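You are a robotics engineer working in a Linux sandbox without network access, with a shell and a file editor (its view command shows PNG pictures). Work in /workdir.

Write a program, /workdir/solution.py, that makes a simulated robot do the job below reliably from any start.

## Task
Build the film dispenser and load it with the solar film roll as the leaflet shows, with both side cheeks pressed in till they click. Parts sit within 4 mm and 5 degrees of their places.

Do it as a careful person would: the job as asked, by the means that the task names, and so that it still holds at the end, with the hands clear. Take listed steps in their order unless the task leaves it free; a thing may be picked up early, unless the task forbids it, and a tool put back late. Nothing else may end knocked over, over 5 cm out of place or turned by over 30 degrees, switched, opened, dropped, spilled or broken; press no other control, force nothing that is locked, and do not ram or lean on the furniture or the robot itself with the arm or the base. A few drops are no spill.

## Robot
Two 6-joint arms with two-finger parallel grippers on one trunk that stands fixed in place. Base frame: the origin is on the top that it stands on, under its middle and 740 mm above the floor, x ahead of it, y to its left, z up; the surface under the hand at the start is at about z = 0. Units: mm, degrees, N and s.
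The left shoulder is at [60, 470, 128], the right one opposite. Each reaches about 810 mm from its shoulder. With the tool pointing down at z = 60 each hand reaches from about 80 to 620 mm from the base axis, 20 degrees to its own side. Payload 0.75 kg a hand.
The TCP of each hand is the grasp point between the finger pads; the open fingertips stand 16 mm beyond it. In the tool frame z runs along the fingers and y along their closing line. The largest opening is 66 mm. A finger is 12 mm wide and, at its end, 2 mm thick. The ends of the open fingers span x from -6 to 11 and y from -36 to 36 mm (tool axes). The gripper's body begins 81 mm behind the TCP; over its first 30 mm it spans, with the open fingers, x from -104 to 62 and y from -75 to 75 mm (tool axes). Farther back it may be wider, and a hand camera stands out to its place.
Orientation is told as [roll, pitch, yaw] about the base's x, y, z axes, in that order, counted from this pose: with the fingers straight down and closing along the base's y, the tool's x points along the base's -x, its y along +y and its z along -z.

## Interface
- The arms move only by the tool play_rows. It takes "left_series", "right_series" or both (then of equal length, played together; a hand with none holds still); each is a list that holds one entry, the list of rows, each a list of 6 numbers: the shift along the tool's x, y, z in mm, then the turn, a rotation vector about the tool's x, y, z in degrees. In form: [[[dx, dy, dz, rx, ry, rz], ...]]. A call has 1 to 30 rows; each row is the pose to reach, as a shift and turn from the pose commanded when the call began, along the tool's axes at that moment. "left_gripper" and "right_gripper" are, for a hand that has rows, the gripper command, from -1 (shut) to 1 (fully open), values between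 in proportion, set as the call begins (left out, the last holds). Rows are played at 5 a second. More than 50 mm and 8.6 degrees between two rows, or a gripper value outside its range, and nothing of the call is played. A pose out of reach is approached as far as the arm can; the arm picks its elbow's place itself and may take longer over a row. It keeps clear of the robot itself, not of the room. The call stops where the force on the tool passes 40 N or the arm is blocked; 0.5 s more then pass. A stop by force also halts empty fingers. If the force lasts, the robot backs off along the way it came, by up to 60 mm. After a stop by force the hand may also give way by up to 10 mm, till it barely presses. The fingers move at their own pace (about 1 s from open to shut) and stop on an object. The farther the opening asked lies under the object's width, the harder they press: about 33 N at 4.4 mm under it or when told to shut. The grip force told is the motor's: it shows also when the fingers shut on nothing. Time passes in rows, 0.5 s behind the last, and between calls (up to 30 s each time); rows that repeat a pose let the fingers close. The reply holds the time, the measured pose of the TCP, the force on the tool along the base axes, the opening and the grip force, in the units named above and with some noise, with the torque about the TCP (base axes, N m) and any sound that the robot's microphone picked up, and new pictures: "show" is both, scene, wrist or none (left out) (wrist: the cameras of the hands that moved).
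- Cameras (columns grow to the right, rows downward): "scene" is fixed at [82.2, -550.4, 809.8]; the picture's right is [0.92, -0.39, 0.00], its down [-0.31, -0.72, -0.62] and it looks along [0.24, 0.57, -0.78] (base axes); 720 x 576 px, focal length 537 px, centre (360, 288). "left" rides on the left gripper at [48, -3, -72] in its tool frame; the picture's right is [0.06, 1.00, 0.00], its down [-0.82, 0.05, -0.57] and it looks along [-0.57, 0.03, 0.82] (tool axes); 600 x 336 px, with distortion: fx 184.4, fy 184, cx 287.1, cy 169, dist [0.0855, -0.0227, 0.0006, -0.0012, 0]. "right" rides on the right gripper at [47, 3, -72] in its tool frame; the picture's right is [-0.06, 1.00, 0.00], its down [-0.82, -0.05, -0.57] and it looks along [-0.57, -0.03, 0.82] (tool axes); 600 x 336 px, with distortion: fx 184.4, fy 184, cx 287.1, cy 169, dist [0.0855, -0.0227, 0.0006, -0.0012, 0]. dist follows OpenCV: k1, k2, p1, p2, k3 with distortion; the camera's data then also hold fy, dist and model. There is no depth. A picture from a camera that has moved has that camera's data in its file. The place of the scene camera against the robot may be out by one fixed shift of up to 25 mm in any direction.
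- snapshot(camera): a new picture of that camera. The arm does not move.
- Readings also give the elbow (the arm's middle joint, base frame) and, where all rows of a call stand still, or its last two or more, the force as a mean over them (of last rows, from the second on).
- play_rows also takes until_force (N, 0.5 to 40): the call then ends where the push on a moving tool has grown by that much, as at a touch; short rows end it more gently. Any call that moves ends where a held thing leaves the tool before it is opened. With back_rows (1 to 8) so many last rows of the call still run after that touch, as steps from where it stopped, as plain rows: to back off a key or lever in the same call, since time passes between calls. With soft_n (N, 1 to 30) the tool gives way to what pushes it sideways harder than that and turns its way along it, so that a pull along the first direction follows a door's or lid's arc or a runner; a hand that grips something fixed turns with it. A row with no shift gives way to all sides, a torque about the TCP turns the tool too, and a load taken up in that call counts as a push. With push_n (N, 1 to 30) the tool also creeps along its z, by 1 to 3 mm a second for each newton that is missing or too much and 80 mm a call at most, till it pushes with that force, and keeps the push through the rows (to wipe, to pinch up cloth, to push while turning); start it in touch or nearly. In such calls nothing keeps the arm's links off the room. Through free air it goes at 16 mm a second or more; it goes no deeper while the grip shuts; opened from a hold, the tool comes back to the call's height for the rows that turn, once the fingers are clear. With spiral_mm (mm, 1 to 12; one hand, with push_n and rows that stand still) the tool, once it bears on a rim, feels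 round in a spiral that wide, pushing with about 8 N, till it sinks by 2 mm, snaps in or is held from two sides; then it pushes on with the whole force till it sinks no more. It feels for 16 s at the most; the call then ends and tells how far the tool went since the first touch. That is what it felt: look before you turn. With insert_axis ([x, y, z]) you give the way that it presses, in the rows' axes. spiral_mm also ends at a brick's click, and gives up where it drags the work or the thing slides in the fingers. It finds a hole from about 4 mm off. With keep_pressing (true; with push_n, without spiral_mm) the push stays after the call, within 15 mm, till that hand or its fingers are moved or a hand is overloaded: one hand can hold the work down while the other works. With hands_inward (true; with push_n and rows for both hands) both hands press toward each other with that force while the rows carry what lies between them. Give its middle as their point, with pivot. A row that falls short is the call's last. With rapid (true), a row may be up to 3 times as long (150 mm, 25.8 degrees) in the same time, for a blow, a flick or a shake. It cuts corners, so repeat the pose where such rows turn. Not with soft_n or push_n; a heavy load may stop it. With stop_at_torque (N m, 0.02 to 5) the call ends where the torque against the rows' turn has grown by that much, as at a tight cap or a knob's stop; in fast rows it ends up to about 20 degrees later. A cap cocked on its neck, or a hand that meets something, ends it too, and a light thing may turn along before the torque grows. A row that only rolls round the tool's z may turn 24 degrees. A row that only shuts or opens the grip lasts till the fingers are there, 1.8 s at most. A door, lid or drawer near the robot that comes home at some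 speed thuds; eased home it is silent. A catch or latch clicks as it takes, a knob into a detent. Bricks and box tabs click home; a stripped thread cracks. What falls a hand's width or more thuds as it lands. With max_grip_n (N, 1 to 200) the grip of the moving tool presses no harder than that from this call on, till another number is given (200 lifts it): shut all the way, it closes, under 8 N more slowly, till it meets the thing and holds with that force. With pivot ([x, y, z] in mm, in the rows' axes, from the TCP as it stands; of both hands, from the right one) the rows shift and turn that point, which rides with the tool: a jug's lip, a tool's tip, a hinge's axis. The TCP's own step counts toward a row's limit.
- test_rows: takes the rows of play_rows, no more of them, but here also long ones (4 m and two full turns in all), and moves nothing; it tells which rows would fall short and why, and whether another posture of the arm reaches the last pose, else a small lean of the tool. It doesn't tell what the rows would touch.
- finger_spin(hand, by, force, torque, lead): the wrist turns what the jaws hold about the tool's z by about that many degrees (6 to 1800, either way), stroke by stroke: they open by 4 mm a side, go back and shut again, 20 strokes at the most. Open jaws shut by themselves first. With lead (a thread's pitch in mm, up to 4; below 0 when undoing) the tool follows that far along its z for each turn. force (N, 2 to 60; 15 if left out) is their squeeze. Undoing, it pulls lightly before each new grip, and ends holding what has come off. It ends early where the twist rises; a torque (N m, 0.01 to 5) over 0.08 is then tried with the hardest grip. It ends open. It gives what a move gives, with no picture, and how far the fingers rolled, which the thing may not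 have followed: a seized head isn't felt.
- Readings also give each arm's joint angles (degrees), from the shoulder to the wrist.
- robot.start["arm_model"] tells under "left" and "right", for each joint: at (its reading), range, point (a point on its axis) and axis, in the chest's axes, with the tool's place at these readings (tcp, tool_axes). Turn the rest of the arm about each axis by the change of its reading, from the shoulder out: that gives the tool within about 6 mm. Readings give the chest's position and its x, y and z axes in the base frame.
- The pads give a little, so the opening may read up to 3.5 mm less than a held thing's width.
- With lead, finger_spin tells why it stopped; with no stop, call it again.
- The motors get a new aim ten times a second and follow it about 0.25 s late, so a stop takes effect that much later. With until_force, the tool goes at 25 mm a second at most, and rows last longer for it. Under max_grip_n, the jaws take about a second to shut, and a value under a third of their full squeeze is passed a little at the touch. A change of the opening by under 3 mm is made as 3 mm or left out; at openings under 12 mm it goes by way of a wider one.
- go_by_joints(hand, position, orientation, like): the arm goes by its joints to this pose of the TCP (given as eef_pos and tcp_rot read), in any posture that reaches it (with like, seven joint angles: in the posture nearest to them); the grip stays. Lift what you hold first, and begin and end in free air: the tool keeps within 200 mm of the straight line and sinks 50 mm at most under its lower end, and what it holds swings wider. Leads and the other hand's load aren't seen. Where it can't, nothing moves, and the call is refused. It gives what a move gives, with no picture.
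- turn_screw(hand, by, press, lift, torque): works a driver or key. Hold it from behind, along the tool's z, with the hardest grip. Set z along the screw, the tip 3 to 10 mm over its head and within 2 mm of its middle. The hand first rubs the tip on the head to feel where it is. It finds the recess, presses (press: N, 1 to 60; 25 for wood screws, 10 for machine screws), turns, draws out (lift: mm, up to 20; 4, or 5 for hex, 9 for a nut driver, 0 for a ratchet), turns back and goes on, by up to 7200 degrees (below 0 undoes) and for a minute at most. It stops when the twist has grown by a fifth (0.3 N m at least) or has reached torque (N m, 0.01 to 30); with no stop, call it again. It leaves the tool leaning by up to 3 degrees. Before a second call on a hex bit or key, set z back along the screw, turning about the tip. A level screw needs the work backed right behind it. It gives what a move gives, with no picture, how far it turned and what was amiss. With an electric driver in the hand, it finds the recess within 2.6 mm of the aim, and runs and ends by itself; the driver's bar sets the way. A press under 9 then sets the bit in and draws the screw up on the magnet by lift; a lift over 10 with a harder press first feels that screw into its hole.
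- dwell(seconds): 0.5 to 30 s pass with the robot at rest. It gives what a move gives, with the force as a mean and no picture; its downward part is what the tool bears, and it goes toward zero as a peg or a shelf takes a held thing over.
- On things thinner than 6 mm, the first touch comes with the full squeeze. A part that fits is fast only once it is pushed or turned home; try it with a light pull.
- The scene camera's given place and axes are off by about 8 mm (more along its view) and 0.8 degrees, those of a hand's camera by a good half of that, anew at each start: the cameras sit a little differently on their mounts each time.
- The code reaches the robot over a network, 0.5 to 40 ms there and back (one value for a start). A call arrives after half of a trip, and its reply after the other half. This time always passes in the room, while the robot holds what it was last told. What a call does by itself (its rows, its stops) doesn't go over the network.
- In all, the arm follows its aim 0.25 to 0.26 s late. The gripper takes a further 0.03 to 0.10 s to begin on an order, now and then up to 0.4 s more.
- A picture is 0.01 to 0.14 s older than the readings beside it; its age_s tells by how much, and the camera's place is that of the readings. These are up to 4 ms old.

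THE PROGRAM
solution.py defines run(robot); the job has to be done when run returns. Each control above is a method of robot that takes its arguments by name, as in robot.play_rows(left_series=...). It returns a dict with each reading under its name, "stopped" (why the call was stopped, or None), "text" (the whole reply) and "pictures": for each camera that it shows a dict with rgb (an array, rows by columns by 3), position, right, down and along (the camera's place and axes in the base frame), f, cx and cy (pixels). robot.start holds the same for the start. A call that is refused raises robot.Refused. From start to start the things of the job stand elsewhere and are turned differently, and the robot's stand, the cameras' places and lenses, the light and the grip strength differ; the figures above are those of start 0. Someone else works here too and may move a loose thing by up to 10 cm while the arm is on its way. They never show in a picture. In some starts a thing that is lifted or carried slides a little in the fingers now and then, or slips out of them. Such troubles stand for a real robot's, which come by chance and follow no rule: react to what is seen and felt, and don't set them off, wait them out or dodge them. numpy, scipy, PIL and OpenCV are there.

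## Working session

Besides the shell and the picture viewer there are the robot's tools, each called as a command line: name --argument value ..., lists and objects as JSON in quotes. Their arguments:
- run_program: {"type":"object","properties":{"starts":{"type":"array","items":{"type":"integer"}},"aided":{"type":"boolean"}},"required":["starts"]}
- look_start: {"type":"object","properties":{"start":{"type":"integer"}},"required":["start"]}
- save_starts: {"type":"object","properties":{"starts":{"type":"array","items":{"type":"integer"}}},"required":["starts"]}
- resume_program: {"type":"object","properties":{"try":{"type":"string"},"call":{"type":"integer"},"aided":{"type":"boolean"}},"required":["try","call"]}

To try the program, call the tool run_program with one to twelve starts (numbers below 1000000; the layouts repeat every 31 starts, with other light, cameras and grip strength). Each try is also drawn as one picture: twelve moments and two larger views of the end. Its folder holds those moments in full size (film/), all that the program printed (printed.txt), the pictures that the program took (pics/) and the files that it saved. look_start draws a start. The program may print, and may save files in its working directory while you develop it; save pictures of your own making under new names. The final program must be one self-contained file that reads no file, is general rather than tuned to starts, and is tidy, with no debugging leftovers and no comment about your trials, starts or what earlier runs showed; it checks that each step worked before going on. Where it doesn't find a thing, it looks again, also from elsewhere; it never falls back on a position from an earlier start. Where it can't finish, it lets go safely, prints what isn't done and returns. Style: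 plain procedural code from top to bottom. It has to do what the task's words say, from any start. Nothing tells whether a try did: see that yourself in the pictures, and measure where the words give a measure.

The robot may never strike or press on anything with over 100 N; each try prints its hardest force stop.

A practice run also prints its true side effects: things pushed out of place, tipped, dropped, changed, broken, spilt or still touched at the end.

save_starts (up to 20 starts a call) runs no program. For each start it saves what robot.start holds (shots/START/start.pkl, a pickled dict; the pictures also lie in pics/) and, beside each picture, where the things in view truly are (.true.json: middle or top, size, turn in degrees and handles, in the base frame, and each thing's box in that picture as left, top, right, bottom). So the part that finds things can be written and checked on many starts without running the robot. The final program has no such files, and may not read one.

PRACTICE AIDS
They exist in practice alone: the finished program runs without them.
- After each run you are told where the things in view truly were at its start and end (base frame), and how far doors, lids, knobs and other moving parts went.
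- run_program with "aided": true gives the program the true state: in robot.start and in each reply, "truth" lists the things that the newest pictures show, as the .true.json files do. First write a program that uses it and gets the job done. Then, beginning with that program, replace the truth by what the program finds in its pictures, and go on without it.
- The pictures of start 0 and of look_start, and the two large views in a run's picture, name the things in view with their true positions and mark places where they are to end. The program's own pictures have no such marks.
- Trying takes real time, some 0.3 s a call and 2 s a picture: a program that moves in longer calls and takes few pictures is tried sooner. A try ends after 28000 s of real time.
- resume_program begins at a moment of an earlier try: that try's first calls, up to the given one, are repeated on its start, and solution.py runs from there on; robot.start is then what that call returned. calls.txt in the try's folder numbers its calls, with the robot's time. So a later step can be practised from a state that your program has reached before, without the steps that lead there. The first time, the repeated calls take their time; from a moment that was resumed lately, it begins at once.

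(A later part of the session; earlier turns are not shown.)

run_program --starts '[0,5,9,30,1,3,4,6,7,8,10,11]' --aided true

```text
start 0: the program ran to its end; ended at 1127 s after 503 calls; force stops 0; side effects: none; picture: runs/015_start0/film.png
truly, at the start (base frame, mm): dispenser base middle [275.0, -67.0, 12.0], turned 173.0 degrees; carrying roller middle [218.0, 287.0, 11.0], turned -92.0 degrees; guide roller middle [313.0, 300.0, 20.0], turned -90.0 degrees; brake roller middle [368.0, 300.0, 20.0], turned -90.0 degrees; carrying roller middle [423.0, 300.0, 20.0], turned -90.0 degrees; solar film roll middle [178.0, -311.0, 34.0], turned 160.0 degrees; side cheek middle [405.0, -275.0, 69.0], turned -90.0 degrees; side cheek middle [405.0, -345.0, 69.0], turned -90.0 degrees; dispenser leaflet middle [597.0, -6.0, 133.0], turned -85.0 degrees
truly, at the end (base frame, mm): dispenser base middle [275.0, -67.0, 12.0], turned 173.0 degrees; carrying roller middle [270.0, -92.0, 43.0], turned 173.0 degrees; guide roller middle [283.0, -11.0, 43.0], turned -7.0 degrees; brake roller middle [272.0, -70.0, 111.0], turned -7.0 degrees; carrying roller middle [276.0, -47.0, 43.0], turned 173.0 degrees; solar film roll middle [275.0, -69.0, 73.0], turned 173.0 degrees; side cheek middle [401.0, -85.0, 69.0], turned -7.0 degrees; side cheek middle [147.0, -54.0, 69.0], turned -7.0 degrees; roller wax tub middle [650.0, 530.0, 45.0], turned -72.0 degrees; core plug box middle [660.0, -540.0, 26.0], turned -99.0 degrees
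193 While fitting the carrying roller: something is in the way of the left hand.
384 While fitting the brake roller: the brake roller is not where it was.
409 While fitting the brake roller: the brake roller is not where it was.
461 While fitting the brake roller: something is in the way of the left hand.
503 The dispenser is built and loaded.
503 calls 504 pictures 151 cpu 140 time 1126.7

start 5: the program ran to its end; ended at 1942 s after 790 calls; force stops 0; side effects: none; picture: runs/015_start5/film.png
truly, at the start (base frame, mm): dispenser base middle [363.0, -103.0, 12.0], turned -84.0 degrees; carrying roller middle [184.0, 156.0, 11.0], turned 93.0 degrees; guide roller middle [363.0, 250.0, 20.0], turned -90.0 degrees; brake roller middle [418.0, 250.0, 20.0], turned -90.0 degrees; carrying roller middle [547.0, 282.0, 11.0], turned 101.0 degrees; solar film roll middle [126.0, -153.0, 27.0], turned 108.0 degrees; side cheek middle [455.0, -325.0, 69.0], turned -90.0 degrees; side cheek middle [455.0, -395.0, 69.0], turned -90.0 degrees; dispenser leaflet middle [664.0, -104.0, 133.0], turned -92.0 degrees
truly, at the end (base frame, mm): dispenser base middle [363.0, -103.0, 12.0], turned -84.0 degrees; carrying roller middle [388.0, -101.0, 43.0], turned 96.0 degrees; guide roller middle [306.0, -108.0, 43.0], turned -84.0 degrees; brake roller middle [366.0, -102.0, 111.0], turned -84.0 degrees; carrying roller middle [343.0, -105.0, 43.0], turned 96.0 degrees; solar film roll middle [366.0, -104.0, 73.0], turned 96.0 degrees; side cheek middle [351.0, 25.0, 69.0], turned -84.0 degrees; side cheek middle [380.0, -229.0, 69.0], turned 97.0 degrees; roller wax tub middle [700.0, 480.0, 45.0], turned -72.0 degrees
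151 While fitting the side cheek: something is in the way of the right hand.
217 While fitting the carrying roller: something is in the way of the right hand.
311 While fitting the guide roller: the guide roller is not where it was.
334 While fitting the guide roller: the guide roller is not where it was.
355 While fitting the guide roller: the guide roller is not where it was.
477 While fitting the film roll: something is in the way of the right hand.
481 While fitting the film roll: the right hand cannot bring the film roll to its seat.
481 While fitting the film roll: the right hand cannot bring the film roll to its seat.
513 While fitting the film roll: the film roll is not where it was.
533 While fitting the film roll: the film roll is not where it was.
591 While fitting the brake roller: the brake roller is not where it was.
610 While fitting the brake roller: the brake roller is not where it was.
625 While fitting the brake roller: the brake roller is not where it was.
642 While fitting the brake roller: the brake roller is not where it was.
660 While fitting the brake roller: the brake roller is not where it was.
680 While fitting the brake roller: the brake roller is not where it was.
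701 While fitting the brake roller: the brake roller is not where it was.
721 While fitting the brake roller: the brake roller is not where it was.
737 While fitting the brake roller: the brake roller is not where it was.
790 The dispenser is built and loaded.
790 calls 791 pictures 223 cpu 228 time 1942.2

start 9: the program ran to its end; ended at 924 s after 390 calls; force stops 0; side effects: none; picture: runs/015_start9/film.png
truly, at the start (base frame, mm): dispenser base middle [305.0, -125.0, 12.0], turned 3.0 degrees; carrying roller middle [91.0, 190.0, 11.0], turned -93.0 degrees; guide roller middle [307.0, 3.0, 11.0], turned 179.0 degrees; brake roller middle [368.0, 200.0, 20.0], turned -90.0 degrees; carrying roller middle [551.0, 275.0, 11.0], turned 91.0 degrees; solar film roll middle [245.0, -430.0, 36.0], turned -90.0 degrees; side cheek middle [405.0, -375.0, 69.0], turned -90.0 degrees; side cheek middle [405.0, -445.0, 69.0], turned -90.0 degrees; dispenser leaflet middle [608.0, -101.0, 133.0], turned -86.0 degrees
truly, at the end (base frame, mm): dispenser base middle [305.0, -125.0, 12.0], turned 3.0 degrees; carrying roller middle [307.0, -145.0, 43.0], turned -177.0 degrees; guide roller middle [309.0, -182.0, 43.0], turned -177.0 degrees; brake roller middle [305.0, -122.0, 111.0], turned -177.0 degrees; carrying roller middle [304.0, -100.0, 43.0], turned 3.0 degrees; solar film roll middle [306.0, -122.0, 73.0], turned -177.0 degrees; side cheek middle [177.0, -128.0, 69.0], turned 3.0 degrees; side cheek middle [432.0, -116.0, 69.0], turned 3.0 degrees; roller wax tub middle [650.0, 430.0, 45.0], turned -72.0 degrees; core plug box middle [660.0, -640.0, 26.0], turned -99.0 degrees
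230 While fitting the guide roller: the guide roller is not where it was.
254 While fitting the guide roller: the guide roller is not where it was.
390 The dispenser is built and loaded.
390 calls 391 pictures 121 cpu 124 time 924.0

start 30: the program ran to its end; ended at 1326 s after 563 calls; force stops 0; side effects: none; picture: runs/015_start30/film.png
truly, at the start (base frame, mm): dispenser base middle [443.0, -27.0, 12.0], turned 90.0 degrees; carrying roller middle [265.0, 377.0, 11.0], turned 85.0 degrees; guide roller middle [363.0, 350.0, 20.0], turned -90.0 degrees; brake roller middle [418.0, 350.0, 20.0], turned -90.0 degrees; carrying roller middle [508.0, 277.0, 11.0], turned 88.0 degrees; solar film roll middle [221.0, -280.0, 34.0], turned 18.0 degrees; side cheek middle [455.0, -225.0, 69.0], turned -90.0 degrees; side cheek middle [455.0, -295.0, 69.0], turned -90.0 degrees; dispenser leaflet middle [663.0, 21.0, 133.0], turned -86.0 degrees
truly, at the end (base frame, mm): dispenser base middle [443.0, -27.0, 12.0], turned 90.0 degrees; carrying roller middle [463.0, -28.0, 43.0], turned -90.0 degrees; guide roller middle [500.0, -26.0, 43.0], turned -91.0 degrees; brake roller middle [440.0, -25.0, 111.0], turned -91.0 degrees; carrying roller middle [418.0, -26.0, 43.0], turned -90.0 degrees; solar film roll middle [441.0, -26.0, 73.0], turned 90.0 degrees; side cheek middle [439.0, -155.0, 69.0], turned -91.0 degrees; side cheek middle [441.0, 101.0, 69.0], turned -90.0 degrees; roller wax tub middle [700.0, 580.0, 45.0], turned -72.0 degrees
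163 While fitting the carrying roller: something is in the way of the left hand.
333 While fitting the film roll: the film roll is not where it was.
369 While fitting the film roll: something is in the way of the right hand.
413 While fitting the brake roller: the brake roller is not where it was.
435 While fitting the brake roller: the brake roller is not where it was.
458 While fitting the brake roller: the brake roller is not where it was.
480 While fitting the brake roller: the brake roller is not where it was.
507 While fitting the brake roller: the brake roller is not where it was.
563 The dispenser is built and loaded.
563 calls 564 pictures 165 cpu 158 time 1325.6

start 1: the program ran to its end; ended at 1218 s after 511 calls; force stops 0; side effects: none; picture: runs/015_start1/film.png
truly, at the start (base frame, mm): dispenser base middle [369.0, -68.0, 12.0], turned -86.0 degrees; carrying roller middle [151.0, 168.0, 11.0], turned -116.0 degrees; guide roller middle [363.0, 250.0, 20.0], turned -90.0 degrees; brake roller middle [418.0, 250.0, 20.0], turned -90.0 degrees; carrying roller middle [581.0, 291.0, 11.0], turned -104.0 degrees; solar film roll middle [295.0, -380.0, 36.0], turned -90.0 degrees; side cheek middle [455.0, -325.0, 69.0], turned -90.0 degrees; side cheek middle [455.0, -395.0, 69.0], turned -90.0 degrees; dispenser leaflet middle [667.0, -77.0, 133.0], turned -88.0 degrees
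truly, at the end (base frame, mm): dispenser base middle [369.0, -68.0, 12.0], turned -86.0 degrees; carrying roller middle [394.0, -64.0, 43.0], turned -86.0 degrees; guide roller middle [313.0, -73.0, 43.0], turned -86.0 degrees; brake roller middle [372.0, -70.0, 111.0], turned -86.0 degrees; carrying roller middle [349.0, -70.0, 43.0], turned 94.0 degrees; solar film roll middle [372.0, -69.0, 74.0], turned -86.0 degrees; side cheek middle [364.0, 60.0, 69.0], turned 94.0 degrees; side cheek middle [380.0, -196.0, 69.0], turned 94.0 degrees; roller wax tub middle [700.0, 480.0, 45.0], turned -72.0 degrees
248 While fitting the guide roller: the guide roller is not where it was.
271 While fitting the guide roller: the guide roller is not where it was.
383 While fitting the brake roller: the brake roller is not where it was.
409 While fitting the brake roller: the brake roller is not where it was.
429 While fitting the brake roller: the brake roller is not where it was.
453 While fitting the brake roller: the brake roller is not where it was.
511 The dispenser is built and loaded.
511 calls 512 pictures 147 cpu 149 time 1218.3

start 3: the program ran to its end; ended at 1023 s after 426 calls; force stops 0; side effects: none; picture: runs/015_start3/film.png
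truly, at the start (base frame, mm): dispenser base middle [210.0, 1.0, 12.0], turned 88.0 degrees; carrying roller middle [208.0, 350.0, 20.0], turned -90.0 degrees; guide roller middle [263.0, 350.0, 20.0], turned -90.0 degrees; brake roller middle [445.0, 310.0, 11.0], turned -91.0 degrees; carrying roller middle [373.0, 350.0, 20.0], turned -90.0 degrees; solar film roll middle [121.0, -264.0, 34.0], turned 7.0 degrees; side cheek middle [355.0, -225.0, 69.0], turned -90.0 degrees; side cheek middle [355.0, -295.0, 69.0], turned -90.0 degrees; dispenser leaflet middle [575.0, 15.0, 133.0], turned -91.0 degrees; roller wax tub middle [600.0, 580.0, 45.0], turned -72.0 degrees
truly, at the end (base frame, mm): dispenser base middle [210.0, 1.0, 12.0], turned 88.0 degrees; carrying roller middle [184.0, 3.0, 43.0], turned 88.0 degrees; guide roller middle [268.0, -3.0, 43.0], turned 88.0 degrees; brake roller middle [207.0, 2.0, 111.0], turned -92.0 degrees; carrying roller middle [230.0, 1.0, 43.0], turned 88.0 degrees; solar film roll middle [207.0, 2.0, 73.0], turned 88.0 degrees; side cheek middle [203.0, -127.0, 69.0], turned -92.0 degrees; side cheek middle [211.0, 129.0, 69.0], turned -92.0 degrees; roller wax tub middle [600.0, 580.0, 45.0], turned -72.0 degrees; core plug box middle [610.0, -490.0, 26.0], turned -99.0 degrees
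326 While fitting the brake roller: the brake roller is not where it was.
348 While fitting the brake roller: the brake roller is not where it was.
411 While fitting the brake roller: the left hand was stopped: stopped in row 6 (left hand): the held thing left the tool; the commanded pose is now the measured one.
426 While fitting the brake roller: no hand can bring the brake roller to its seat.
426 While fitting the brake roller: no hand can bring the brake roller to its seat.
426 While fitting the brake roller: no hand can bring the brake roller to its seat.
426 While fitting the brake roller: no hand can bring the brake roller to its seat.
426 While fitting the brake roller: no hand can bring the brake roller to its seat.
426 While fitting the brake roller: no hand can bring the brake roller to its seat.
426 While fitting the brake roller: no hand can bring the brake roller to its seat.
426 While fitting the brake roller: no hand can bring the brake roller to its seat.
426 While fitting the brake roller: no hand can bring the brake roller to its seat.
426 Giving up, because the brake roller could not be fitted. Not fitted: brake roller.
426 calls 427 pictures 128 cpu 163 time 1022.8

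start 4: the program ran to its end; ended at 1596 s after 646 calls; force stops 0; side effects: none; picture: runs/015_start4/film.png
truly, at the start (base frame, mm): dispenser base middle [374.0, -94.0, 12.0], turned -96.0 degrees; carrying roller middle [154.0, 234.0, 11.0], turned 99.0 degrees; guide roller middle [363.0, 250.0, 20.0], turned -90.0 degrees; brake roller middle [418.0, 250.0, 20.0], turned -90.0 degrees; carrying roller middle [473.0, 250.0, 20.0], turned -90.0 degrees; solar film roll middle [512.0, -472.0, 27.0], turned -9.0 degrees; side cheek middle [455.0, -325.0, 69.0], turned -90.0 degrees; side cheek middle [455.0, -395.0, 69.0], turned -90.0 degrees; dispenser leaflet middle [635.0, 12.0, 133.0], turned -79.0 degrees
truly, at the end (base frame, mm): dispenser base middle [374.0, -94.0, 12.0], turned -96.0 degrees; carrying roller middle [354.0, -91.0, 43.0], turned 84.0 degrees; guide roller middle [317.0, -88.0, 43.0], turned -96.0 degrees; brake roller middle [377.0, -96.0, 111.0], turned -96.0 degrees; carrying roller middle [399.0, -95.0, 43.0], turned -96.0 degrees; solar film roll middle [377.0, -92.0, 73.0], turned 84.0 degrees; side cheek middle [390.0, 33.0, 69.0], turned -96.0 degrees; side cheek middle [364.0, -222.0, 69.0], turned 84.0 degrees
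252 While fitting the guide roller: the guide roller is not where it was.
277 While fitting the guide roller: the guide roller is not where it was.
299 While fitting the guide roller: the guide roller is not where it was.
325 While fitting the guide roller: the guide roller is not where it was.
351 While fitting the guide roller: the left hand was stopped: stopped in row 10 (left hand): the held thing left the tool; the commanded pose is now the measured one.
448 While fitting the brake roller: the brake roller is not where it was.
469 While fitting the brake roller: the brake roller is not where it was.
492 While fitting the brake roller: the brake roller is not where it was.
517 While fitting the brake roller: the brake roller is not where it was.
536 While fitting the brake roller: the brake roller is not where it was.
552 While fitting the brake roller: the brake roller is not where it was.
575 While fitting the brake roller: the left hand was stopped: stopped in row 8 (left hand): the held thing left the tool; the commanded pose is now the measured one.
646 The dispenser is built and loaded.
646 calls 647 pictures 184 cpu 191 time 1595.7

start 6: the program ran to its end; ended at 1987 s after 834 calls; force stops 0; side effects: none; picture: runs/015_start6/film.png
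truly, at the start (base frame, mm): dispenser base middle [412.0, -75.0, 12.0], turned -86.0 degrees; carrying roller middle [193.0, 128.0, 11.0], turned -76.0 degrees; guide roller middle [363.0, 250.0, 20.0], turned -90.0 degrees; brake roller middle [418.0, 250.0, 20.0], turned -90.0 degrees; carrying roller middle [522.0, 305.0, 16.0], turned 71.0 degrees; solar film roll middle [197.0, -350.0, 33.0], turned 175.0 degrees; side cheek middle [455.0, -325.0, 69.0], turned -90.0 degrees; side cheek middle [455.0, -395.0, 69.0], turned -90.0 degrees; core plug box middle [710.0, -590.0, 26.0], turned -99.0 degrees; dispenser leaflet middle [648.0, -110.0, 133.0], turned -91.0 degrees
truly, at the end (base frame, mm): dispenser base middle [412.0, -75.0, 12.0], turned -86.0 degrees; carrying roller middle [437.0, -73.0, 43.0], turned -86.0 degrees; guide roller middle [354.0, -77.0, 43.0], turned -87.0 degrees; brake roller middle [414.0, -75.0, 111.0], turned -87.0 degrees; carrying roller middle [391.0, -75.0, 43.0], turned -86.0 degrees; solar film roll middle [414.0, -74.0, 73.0], turned 94.0 degrees; side cheek middle [422.0, -203.0, 69.0], turned 94.0 degrees; side cheek middle [406.0, 53.0, 69.0], turned -86.0 degrees; roller wax tub middle [700.0, 480.0, 45.0], turned -72.0 degrees
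188 While fitting the carrying roller: the carrying roller is not where it was.
305 While fitting the guide roller: the guide roller is not where it was.
329 While fitting the guide roller: the guide roller is not where it was.
453 While fitting the film roll: something is in the way of the right hand.
488 While fitting the film roll: something is in the way of the right hand.
492 While fitting the film roll: the right hand cannot bring the film roll to its seat.
561 While fitting the brake roller: the brake roller is not where it was.
576 While fitting the brake roller: the brake roller is not where it was.
595 While fitting the brake roller: the brake roller is not where it was.
614 While fitting the brake roller: the brake roller is not where it was.
633 While fitting the brake roller: the brake roller is not where it was.
657 While fitting the brake roller: the brake roller is not where it was.
678 While fitting the brake roller: the brake roller is not where it was.
702 While fitting the brake roller: the brake roller is not where it was.
720 While fitting the brake roller: the brake roller is not where it was.
790 While fitting the brake roller: something is in the way of the left hand.
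834 The dispenser is built and loaded.
834 calls 835 pictures 231 cpu 231 time 1987.2

start 7: the program ran to its end; ended at 1527 s after 643 calls; force stops 0; side effects: none; picture: runs/015_start7/film.png
truly, at the start (base frame, mm): dispenser base middle [297.0, -133.0, 12.0], turned 161.0 degrees; carrying roller middle [258.0, 200.0, 20.0], turned -90.0 degrees; guide roller middle [313.0, 200.0, 20.0], turned -90.0 degrees; brake roller middle [368.0, 200.0, 20.0], turned -90.0 degrees; carrying roller middle [423.0, 200.0, 20.0], turned -90.0 degrees; solar film roll middle [245.0, -430.0, 36.0], turned -90.0 degrees; side cheek middle [405.0, -375.0, 69.0], turned -90.0 degrees; side cheek middle [405.0, -445.0, 69.0], turned -90.0 degrees; dispenser leaflet middle [609.0, -128.0, 133.0], turned -94.0 degrees
truly, at the end (base frame, mm): dispenser base middle [297.0, -133.0, 12.0], turned 161.0 degrees; carrying roller middle [288.0, -156.0, 43.0], turned 161.0 degrees; guide roller middle [316.0, -80.0, 43.0], turned -19.0 degrees; brake roller middle [295.0, -136.0, 111.0], turned -19.0 degrees; carrying roller middle [305.0, -115.0, 43.0], turned 161.0 degrees; solar film roll middle [294.0, -134.0, 74.0], turned -19.0 degrees; side cheek middle [417.0, -178.0, 69.0], turned -19.0 degrees; side cheek middle [175.0, -93.0, 69.0], turned -19.0 degrees; roller wax tub middle [650.0, 430.0, 45.0], turned -72.0 degrees; core plug box middle [660.0, -640.0, 26.0], turned -99.0 degrees
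105 While fitting the side cheek: something is in the way of the right hand.
212 While fitting the carrying roller: the carrying roller cannot be made out in the hand.
312 While fitting the guide roller: the guide roller is not where it was.
337 While fitting the guide roller: the guide roller is not where it was.
413 While fitting the film roll: the film roll is not where it was.
430 While fitting the film roll: the film roll is not where it was.
489 While fitting the brake roller: the brake roller is not where it was.
512 While fitting the brake roller: the brake roller is not where it was.
537 While fitting the brake roller: the brake roller is not where it was.
559 While fitting the brake roller: the brake roller is not where it was.
582 While fitting the brake roller: the brake roller is not where it was.
643 The dispenser is built and loaded.
643 calls 644 pictures 187 cpu 184 time 1527.5

start 8: the program ran to its end; ended at 1052 s after 453 calls; force stops 0; side effects: none; picture: runs/015_start8/film.png
truly, at the start (base frame, mm): dispenser base middle [331.0, -12.0, 12.0], turned -93.0 degrees; carrying roller middle [113.0, 101.0, 11.0], turned -93.0 degrees; guide roller middle [313.0, 300.0, 20.0], turned -90.0 degrees; brake roller middle [500.0, 301.0, 17.0], turned 0.0 degrees; carrying roller middle [471.0, 116.0, 11.0], turned 85.0 degrees; solar film roll middle [40.0, -211.0, 27.0], turned -81.0 degrees; side cheek middle [405.0, -275.0, 69.0], turned -90.0 degrees; side cheek middle [405.0, -345.0, 69.0], turned -90.0 degrees; dispenser leaflet middle [621.0, 2.0, 133.0], turned -89.0 degrees
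truly, at the end (base frame, mm): dispenser base middle [331.0, -12.0, 12.0], turned -93.0 degrees; carrying roller middle [356.0, -13.0, 43.0], turned -93.0 degrees; guide roller middle [275.0, -9.0, 43.0], turned 87.0 degrees; brake roller middle [334.0, -14.0, 111.0], turned -93.0 degrees; carrying roller middle [312.0, -12.0, 43.0], turned -93.0 degrees; solar film roll middle [334.0, -14.0, 74.0], turned -93.0 degrees; side cheek middle [327.0, -140.0, 69.0], turned 87.0 degrees; side cheek middle [341.0, 115.0, 69.0], turned -93.0 degrees; roller wax tub middle [650.0, 530.0, 45.0], turned -72.0 degrees; core plug box middle [660.0, -540.0, 26.0], turned -99.0 degrees
358 While fitting the brake roller: the brake roller is not where it was.
377 While fitting the brake roller: the brake roller is not where it was.
394 While fitting the brake roller: the brake roller is not where it was.
453 The dispenser is built and loaded.
453 calls 454 pictures 132 cpu 138 time 1052.3

start 10: the program ran to its end; ended at 1182 s after 468 calls; force stops 0; side effects: none; picture: runs/015_start10/film.png
truly, at the start (base frame, mm): dispenser base middle [328.0, -116.0, 12.0], turned 172.0 degrees; carrying roller middle [104.0, 244.0, 11.0], turned -113.0 degrees; guide roller middle [363.0, 250.0, 20.0], turned -90.0 degrees; brake roller middle [418.0, 250.0, 20.0], turned -90.0 degrees; carrying roller middle [528.0, 222.0, 11.0], turned -89.0 degrees; solar film roll middle [199.0, -334.0, 33.0], turned 167.0 degrees; side cheek middle [455.0, -325.0, 69.0], turned -90.0 degrees; side cheek middle [455.0, -395.0, 69.0], turned -90.0 degrees; dispenser leaflet middle [664.0, 33.0, 133.0], turned -91.0 degrees
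truly, at the end (base frame, mm): dispenser base middle [328.0, -116.0, 12.0], turned 172.0 degrees; carrying roller middle [323.0, -141.0, 43.0], turned -8.0 degrees; guide roller middle [336.0, -59.0, 43.0], turned 172.0 degrees; brake roller middle [328.0, -118.0, 111.0], turned -8.0 degrees; carrying roller middle [333.0, -97.0, 43.0], turned -8.0 degrees; solar film roll middle [329.0, -119.0, 74.0], turned 172.0 degrees; side cheek middle [201.0, -101.0, 69.0], turned -8.0 degrees; side cheek middle [454.0, -137.0, 69.0], turned -8.0 degrees; roller wax tub middle [700.0, 480.0, 45.0], turned -72.0 degrees
138 While fitting the carrying roller: the carrying roller is not where it was.
329 While fitting the brake roller: the brake roller is not where it was.
356 While fitting the brake roller: something is in the way of the left hand.
375 While fitting the brake roller: the brake roller is not where it was.
398 While fitting the brake roller: the brake roller is not where it was.
417 While fitting the brake roller: the brake roller is not where it was.
468 The dispenser is built and loaded.
468 calls 469 pictures 133 cpu 154 time 1181.9

start 11: the program ran to its end; ended at 967 s after 410 calls; force stops 0; side effects: none; picture: runs/015_start11/film.png
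truly, at the start (base frame, mm): dispenser base middle [234.0, -96.0, 12.0], turned 173.0 degrees; carrying roller middle [100.0, 174.0, 11.0], turned -84.0 degrees; guide roller middle [313.0, 200.0, 20.0], turned -90.0 degrees; brake roller middle [368.0, 200.0, 20.0], turned -90.0 degrees; carrying roller middle [423.0, 200.0, 20.0], turned -90.0 degrees; solar film roll middle [301.0, -284.0, 27.0], turned 8.0 degrees; side cheek middle [405.0, -375.0, 69.0], turned -90.0 degrees; side cheek middle [405.0, -445.0, 69.0], turned -90.0 degrees; dispenser leaflet middle [555.0, -55.0, 133.0], turned -91.0 degrees
truly, at the end (base frame, mm): dispenser base middle [234.0, -96.0, 12.0], turned 173.0 degrees; carrying roller middle [238.0, -76.0, 43.0], turned 173.0 degrees; guide roller middle [240.0, -39.0, 43.0], turned 173.0 degrees; brake roller middle [235.0, -98.0, 111.0], turned 173.0 degrees; carrying roller middle [231.0, -121.0, 43.0], turned 173.0 degrees; solar film roll middle [232.0, -98.0, 73.0], turned 173.0 degrees; side cheek middle [107.0, -83.0, 69.0], turned -7.0 degrees; side cheek middle [361.0, -114.0, 69.0], turned -7.0 degrees; roller wax tub middle [650.0, 430.0, 45.0], turned -72.0 degrees; core plug box middle [660.0, -640.0, 26.0], turned -99.0 degrees
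158 While fitting the carrying roller: the carrying roller is not where it was.
358 While fitting the brake roller: the brake roller is not where it was.
410 The dispenser is built and loaded.
410 calls 411 pictures 123 cpu 126 time 966.9
```

```bash
cd /workdir; ls; ls runs | tail -30; wc -l src/*.py
```

```text
build.sh
keep_014.py
pics
runs
shots
sol.py
solution.py
src
start0
tools
view
007_start1
008_start1
009_start0
009_start1
009_start23
010_start12
011_start12
012_start12
013_start12
013_start15
013_start2
013_start30
014_start0
014_start12
014_start2
014_start30
014_start5
014_start9
015_start0
015_start1
015_start10
015_start11
015_start3
015_start30
015_start4
015_start5
015_start6
015_start7
015_start8
015_start9
   64 src/1_geometry.py
  135 src/2_shapes.py
   93 src/3_arm.py
  336 src/4_vision.py
  225 src/5_motion.py
  214 src/6_survey.py
  232 src/7_job.py
   77 src/9_run.py
   44 src/dev.py
 1420 total
```

```bash
cd /workdir; cat src/1_geometry.py src/2_shapes.py src/3_arm.py
```

```text
"""Builds the film dispenser and loads it with the solar film roll.

The hand cameras find the parts and, by looking at the base, measure the errors of the arms. One hand
then fetches a part while the other one watches it being lined up with its seat. Poses are 4 x 4
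matrices; lengths are in mm, angles in degrees, forces in N.
"""
from contextlib import suppress
from functools import cache
from itertools import product
from types import SimpleNamespace as Record

import cv2
import numpy as np
from numpy.linalg import inv, norm
from scipy.optimize import least_squares
from scipy.spatial import ConvexHull
from scipy.spatial.transform import Rotation


class Trouble(Exception):
    """A step did not go as planned."""


# ---------------------------------------------------------------- poses

X, Y, Z = range(3)


def shift(x, y, z):
    pose = np.zeros(np.broadcast(x, y, z).shape + (4, 4)) + np.eye(4)
    pose[..., X, 3], pose[..., Y, 3], pose[..., Z, 3] = x, y, z
    return pose


def turn(axis, angle):
    pose = np.zeros(np.shape(angle) + (4, 4)) + np.eye(4)
    i, j = (axis + 1) % 3, (axis + 2) % 3
    pose[..., i, i] = pose[..., j, j] = np.cos(np.radians(angle))
    pose[..., j, i] = np.sin(np.radians(angle))
    pose[..., i, j] = -pose[..., j, i]
    return pose


def step(change):
    """The pose for a shift and a rotation vector."""
    change = np.array(change, float)
    pose = shift(*change.T[:3])
    pose[..., :3, :3] = Rotation.from_rotvec(change[..., 3:], degrees=True).as_matrix()
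    return pose


def unstep(pose):
    rotation = Rotation.from_matrix(pose[..., :3, :3]).as_rotvec(degrees=True)
    return np.concatenate([pose[..., :3, 3], rotation], -1)


def apply(pose, points):
    return points @ pose[..., :3, :3].swapaxes(-1, -2) + pose[..., None, :3, 3]


def unit(vectors):
    return vectors / (norm(vectors, axis=-1, keepdims=True) + 1e-12)


# ---------------------------------------------------------------- shapes of the things

GREY, RIM, YELLOW, BLUE, TEAL, WHITE, BLACK, TABLE, OTHER = range(9)


def solid(points, colour):
    """A convex body: its bounding planes, and its edges as two ends and two face normals."""
    points = np.array(points, float)
    hull = ConvexHull(points)
    faces = np.round(hull.equations, 5) + 0.0
    edges = []
    for i, corners in enumerate(hull.simplices):
        for k, j in enumerate(hull.neighbors[i]):
            skin_side = np.ptp(points[:, Z]) < 0.3 and max(faces[i, Z], faces[j, Z]) < 0.9
            if j > i and faces[i, :3] @ faces[j, :3] < 0.9999 and not skin_side:
                edges.append([*points[np.delete(corners, k)], faces[i, :3], faces[j, :3]])
    return Record(planes=np.unique(faces, axis=0), first=np.array([0]), colour=np.array([colour]),
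                  edges=np.array(edges), owner=np.zeros(len(edges), int))


def box(x, y, z, colour):
    return solid(list(product(x, y, z)), colour)


def rod(half_length, radius, colour, sides=24):
    angles = np.arange(sides) * 2 * np.pi / sides
    ring = radius * np.c_[np.cos(angles), np.sin(angles)]
    return solid([(x, y, z) for x in (-half_length, half_length) for y, z in ring], colour)


def join(shapes):
    planes = np.cumsum([0] + [len(shape.planes) for shape in shapes])
    bodies = np.cumsum([0] + [len(shape.first) for shape in shapes])
    return Record(planes=np.vstack([shape.planes for shape in shapes]),
                  first=np.concatenate([shape.first + n for shape, n in zip(shapes, planes)]),
                  colour=np.concatenate([shape.colour for shape in shapes]),
                  edges=np.vstack([shape.edges for shape in shapes]),
                  owner=np.concatenate([shape.owner + n for shape, n in zip(shapes, bodies)]))


def placed(shape, pose):
    edges = shape.edges @ pose[:3, :3].T
    edges[:, :2] += pose[:3, 3]
    return Record(planes=shape.planes @ inv(pose), first=shape.first, colour=shape.colour, edges=edges,
                  owner=shape.owner)


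def cast(shape, eye, rays, margin=0.0):
    """How far each ray runs until it meets the shape (inf: never), and which body it meets."""
    rate = rays.astype('f4') @ shape.planes[:, :3].T.astype('f4')
    height = (shape.planes[:, :3] @ eye + shape.planes[:, 3] - margin).astype('f4')
    crossing = -height / np.where(abs(rate) < 1e-9, 1e-9, rate)
    entry = np.maximum.reduceat(np.where(rate <= -1e-9, crossing, -1e9), shape.first, axis=1)
    leave = np.minimum.reduceat(np.where(rate > -1e-9, crossing, 1e9), shape.first, axis=1)
    entry = np.where((entry < leave) & (leave > 0), entry, np.inf)
    return entry.min(1), entry.argmin(1)


def distance_to(shape, points):
    """A lower bound of each point's distance from the shape."""
    planes = shape.planes.astype('f4')
    heights = planes[:, :3] @ points.reshape(-1, 3).T.astype('f4') + planes[:, 3:]
    bodies = [body.max(0) for body in np.split(heights, shape.first[1:])]
    return np.min(bodies, axis=0).reshape(points.shape[:-1])


PLATE_BOTTOM, PLATE_TOP, END_WALL_TOP, SIDE_WALL_TOP = 3.0, 8.8, 20.8, 23.2
CHANNEL_X, CHANNEL_Y = 128.3, 2.6
CHEEK_FOOT = 72.0  # below the cheek's origin, which is where the fingers pinch its tower
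INNER_NOTCH, OUTER_NOTCH, NOTCH_FLOOR = 22.0, 60.0, 30.0
ROLLER_RADIUS, PIN_RADIUS, FILM_RADIUS = 11.0, 4.0, 27.0


def base_shape():
    """x runs from channel to channel, and the FILM OUT stripe lies towards -y."""
    channel = []
    for side in (-1, 1):
        section = [(5.5, PLATE_TOP), (5.5, END_WALL_TOP), (7.1, SIDE_WALL_TOP - 0.1),
                   (11.6, SIDE_WALL_TOP - 0.1), (11.6, PLATE_TOP)]
        end = (side * 75.85, side * 81.2)
        channel += [solid([(side * x, y, z) for x, z in section for y in (-76.5, 76.5)], GREY),
                    box((side * 7.1, side * 11.6), (-76.5, 76.5), (SIDE_WALL_TOP - 0.1, SIDE_WALL_TOP), RIM),
                    box((-11.4, 11.4), end, (PLATE_TOP, END_WALL_TOP - 0.1), GREY),
                    box((-11.4, 11.4), end, (END_WALL_TOP - 0.1, END_WALL_TOP), RIM)]
    return join([box((-150, 150), (-92.5, 92.5), (PLATE_BOTTOM, PLATE_TOP), GREY),
                 box((-110.8, 110.8), (-91.4, -74.4), (PLATE_TOP, PLATE_TOP + 0.2), YELLOW),
                 *[placed(join(channel), shift(x, CHANNEL_Y, 0)) for x in (-CHANNEL_X, CHANNEL_X)]])


def cheek_shape():
    """x runs through the cheek, y along its foot."""
    def tooth(left, right, low, top):
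        return [(left, low), (right, low), (right, top - 4.2), (right - 2.6, top), (left + 2.6, top),
                (left, top - 4.2)]

    teeth = [tooth(INNER_NOTCH + 4.5, OUTER_NOTCH - 4.5, 20, 50.2), tooth(OUTER_NOTCH + 4.5, 75, 20, 50.2),
             tooth(4.8, 13.5, 70, 120)]
    halves = [[(75, 0), (75, NOTCH_FLOOR)], [(17.5, 20), (17.5, 43), (13.5, 52.5)], [(13.5, 40), (13.5, 85.4)]]
    profiles = teeth + [[(-y, z) for y, z in profile] for profile in teeth]
    profiles += [half + [(-y, z) for y, z in half] for half in halves]
    return join([solid([(x, y, z - CHEEK_FOOT) for x in (-5, 5) for y, z in profile], BLUE)
                 for profile in profiles])


def roller_shape(colour):
    return join([rod(120, ROLLER_RADIUS, colour), rod(138, PIN_RADIUS, OTHER, 8)])


@cache
def fingers_shape(width):
    """Both fingers in the tool's frame, from cross sections along them."""
    sections = [(16, (-4, 7), (0, 2.5)), (-37, (-20, 20.5), (3, 21)), (-55, (-26, 31), (4, 20)),
                (-81, (-30, 32), (4, 20))]
    return join([solid([(x, side * (y + width / 2), z) for z, xs, ys in sections[i:i + 2]
                        for x in xs for y in ys], OTHER) for side in (-1, 1) for i in range(3)])


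def row_of_balls(start, end, count):
    """Balls (x, y, z, radius) stand for whatever moves when room is checked."""
    return np.linspace(start, end, count)


BASE = base_shape()
CHEEK = cheek_shape()
CHEEK_IN_STAND = join([CHEEK, box((-11, 11), (-81, 81), (-9 - CHEEK_FOOT, 14 - CHEEK_FOOT), OTHER)])
FILM_ROLL = rod(119, FILM_RADIUS - 0.5, TEAL, 32)
LEAFLET = join([solid([(x, y + back, z) for x in (-210, 210) for y, z in ((-97, 0), (50.5, 265))
                       for back in (0, 3)], WHITE),
                solid([(x, y, z) for x in (-190, 190) for y, z in ((-90, 0), (40, 235), (97, 0))], OTHER)])
CHEEK_BALLS = np.vstack([row_of_balls((0, -68, z - CHEEK_FOOT, 8), (0, 68, z - CHEEK_FOOT, 8), 9)
                         for z in (8, 42)] + [row_of_balls((0, 0, -10, 14), (0, 0, 36, 14), 3)])
ROLLER_BALLS = row_of_balls((-128, 0, 0, 12), (128, 0, 0, 12), 17)
FILM_BALLS = row_of_balls((-103, 0, 0, 30), (103, 0, 0, 30), 9)


# ---------------------------------------------------------------- model of an arm

SHOULDERS = {'left': (60, 470, 128), 'right': (60, -470, 128)}
UPPER_ARM, FOREARM, HAND = (60, 0, 300), 300, 199.7
LOWEST_JOINTS = np.array([-165, -98, 35, -120, 12, -168])
HIGHEST_JOINTS = np.array([165, 65, 168, 120, 120, 168])
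STIFFNESS = np.radians([43e3, 265e3, 227e3, 10.4e3, 37e3, 10.4e3])  # N mm per degree
OPEN = 66.0
UPPER_ARM_BALLS = row_of_balls((0, 0, 60, 42), (20, 0, 300, 50), 6)
FOREARM_BALLS = row_of_balls((0, 0, 0, 48), (250, 0, 0, 42), 7)
HAND_BALLS = np.vstack([row_of_balls((-14, -60, -97, 22), (-14, 60, -97, 22), 6),
                        row_of_balls((12, -60, -97, 22), (12, 60, -97, 22), 6),
                        row_of_balls((-55, 0, -122, 30), (-92, 0, -118, 36), 2),
                        row_of_balls((30, 0, -92, 14), (48, 0, -86, 18), 2),
                        row_of_balls((0, 0, -135, 44), (0, 0, -200, 48), 3)])
FINGER_BALLS = np.vstack([row_of_balls((side * 4, 1.5, 14, 2), (side * 13, 13, -40, 12), 6)
                          for side in (-1, 1)] + [(-16, 12, -62, 14), (16, 12, -62, 14)])
TRUNK_BALLS = np.vstack([[(0, 0, 20, 64), (0, 0, 70, 52)], row_of_balls((0, 0, 110, 32), (-180, 0, 600, 32), 12),
                         *[[(x, y, 0, 112), (x, y, z - 20, 66)] for x, y, z in SHOULDERS.values()]])


def links(arm, q):
    """The frame behind each joint; the last one is the tool's."""
    q = np.moveaxis(np.asarray(q, float), -1, 0)
    waist = shift(*SHOULDERS[arm.name]) @ turn(Z, q[0])
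    upper = waist @ turn(Y, q[1])
    elbow = upper @ shift(*UPPER_ARM) @ turn(Y, q[2] - 90)
    twist = elbow @ shift(FOREARM, 0, 0) @ turn(X, q[3])
    wrist = twist @ turn(Y, q[4])
    return waist, upper, elbow, twist, wrist, wrist @ turn(X, q[5]) @ shift(HAND, 0, 0) @ turn(Y, 90)


def tool_pose(arm, q=None):
    return links(arm, arm.q if q is None else q)[-1]


def joints_for(arm, pose):
    """Joint angles with the elbow up. A pose beyond the reach gives a stretched elbow."""
    x, y, z = np.moveaxis(pose[..., :3, 3] - HAND * pose[..., :3, Z] - SHOULDERS[arm.name], -1, 0)
    radius, upper = np.hypot(x, y), norm(UPPER_ARM)
    span = np.hypot(radius, z)
    cosine = (upper ** 2 + span ** 2 - FOREARM ** 2) / (2 * upper * span)
    rise = np.arctan2(z, radius) + np.arccos(np.clip(cosine, -1, 1))
    waist = np.degrees(np.arctan2(y, x))
    shoulder = np.degrees(np.arctan2(UPPER_ARM[Z], UPPER_ARM[X]) - rise)
    dip = np.degrees(np.arctan2(upper * np.sin(rise) - z, radius - upper * np.cos(rise)))
    hand = turn(Y, -dip) @ turn(Z, -waist) @ pose @ turn(Y, -90)
    wrist = np.degrees([np.arctan2(hand[..., Y, X], -hand[..., Z, X]), np.arccos(hand[..., X, X].clip(-1, 1)),
                        np.arctan2(hand[..., X, Y], hand[..., X, Z])])
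    return np.stack([waist, shoulder, dip - shoulder + 90, *wrist], -1)


def joint_room(q):
    """Degrees left before the nearest joint limit, or before the camera mount meets the forearm."""
    folded = np.interp(abs(q[..., 5]), (100, 140), (120, 98)) - q[..., 4]
    return np.minimum(np.minimum(q - LOWEST_JOINTS, HIGHEST_JOINTS - q).min(-1), folded)


def friction_band(arm, q):
    """Middle and half width of the range by which a resting joint's command may differ from its angle."""
    waist, _, elbow, twist, _, _ = links(arm, q)
    upper_load = (inv(waist) @ twist)[X, 3] / 400
    fore_load = waist[:3, X] @ elbow[:3, X]
    high = np.array([0.11, 0.22 - 0.34 * upper_load, -0.04 * fore_load, 0.14, 0.18, 0.2])
    low = np.array([-0.11, 0.3 - 1.93 * upper_load, -0.93 * fore_load, -0.14, -0.18, -0.2])
    return (high + low) / 2, np.maximum(0.43 * (high - low), 0.05)


def give_under(arm, q, force):
    """How far beyond its angle each joint must be commanded for the tool to push with this force."""
    frames = links(arm, q)
    tip = frames[-1][:3, 3]
    levers = [np.cross(frame[:3, axis], tip - frame[:3, 3]) for frame, axis in zip(frames, (Z, Y, Y, X, Y, Z))]
    return np.array(levers) @ force / STIFFNESS


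def carry_balls(pose, balls):
    centres = apply(pose, balls[:, :3])
    return np.concatenate([centres, np.broadcast_to(balls[:, 3:], centres.shape[:-1] + (1,))], -1)


def hand_balls(width):
    finger = FINGER_BALLS + (0, width / 2, 0, 0)
    return np.vstack([HAND_BALLS, finger, finger * (1, -1, 1, 1)])


def arm_balls(arm):
    """The room that an arm takes up now, and in the postures that it has claimed."""
    _, upper, elbow, _, _, tool = links(arm, [arm.q, *arm.claims])
    return np.concatenate([carry_balls(upper, UPPER_ARM_BALLS), carry_balls(elbow, FOREARM_BALLS),
                           carry_balls(tool, hand_balls(arm.width))], 1).reshape(-1, 4)
```

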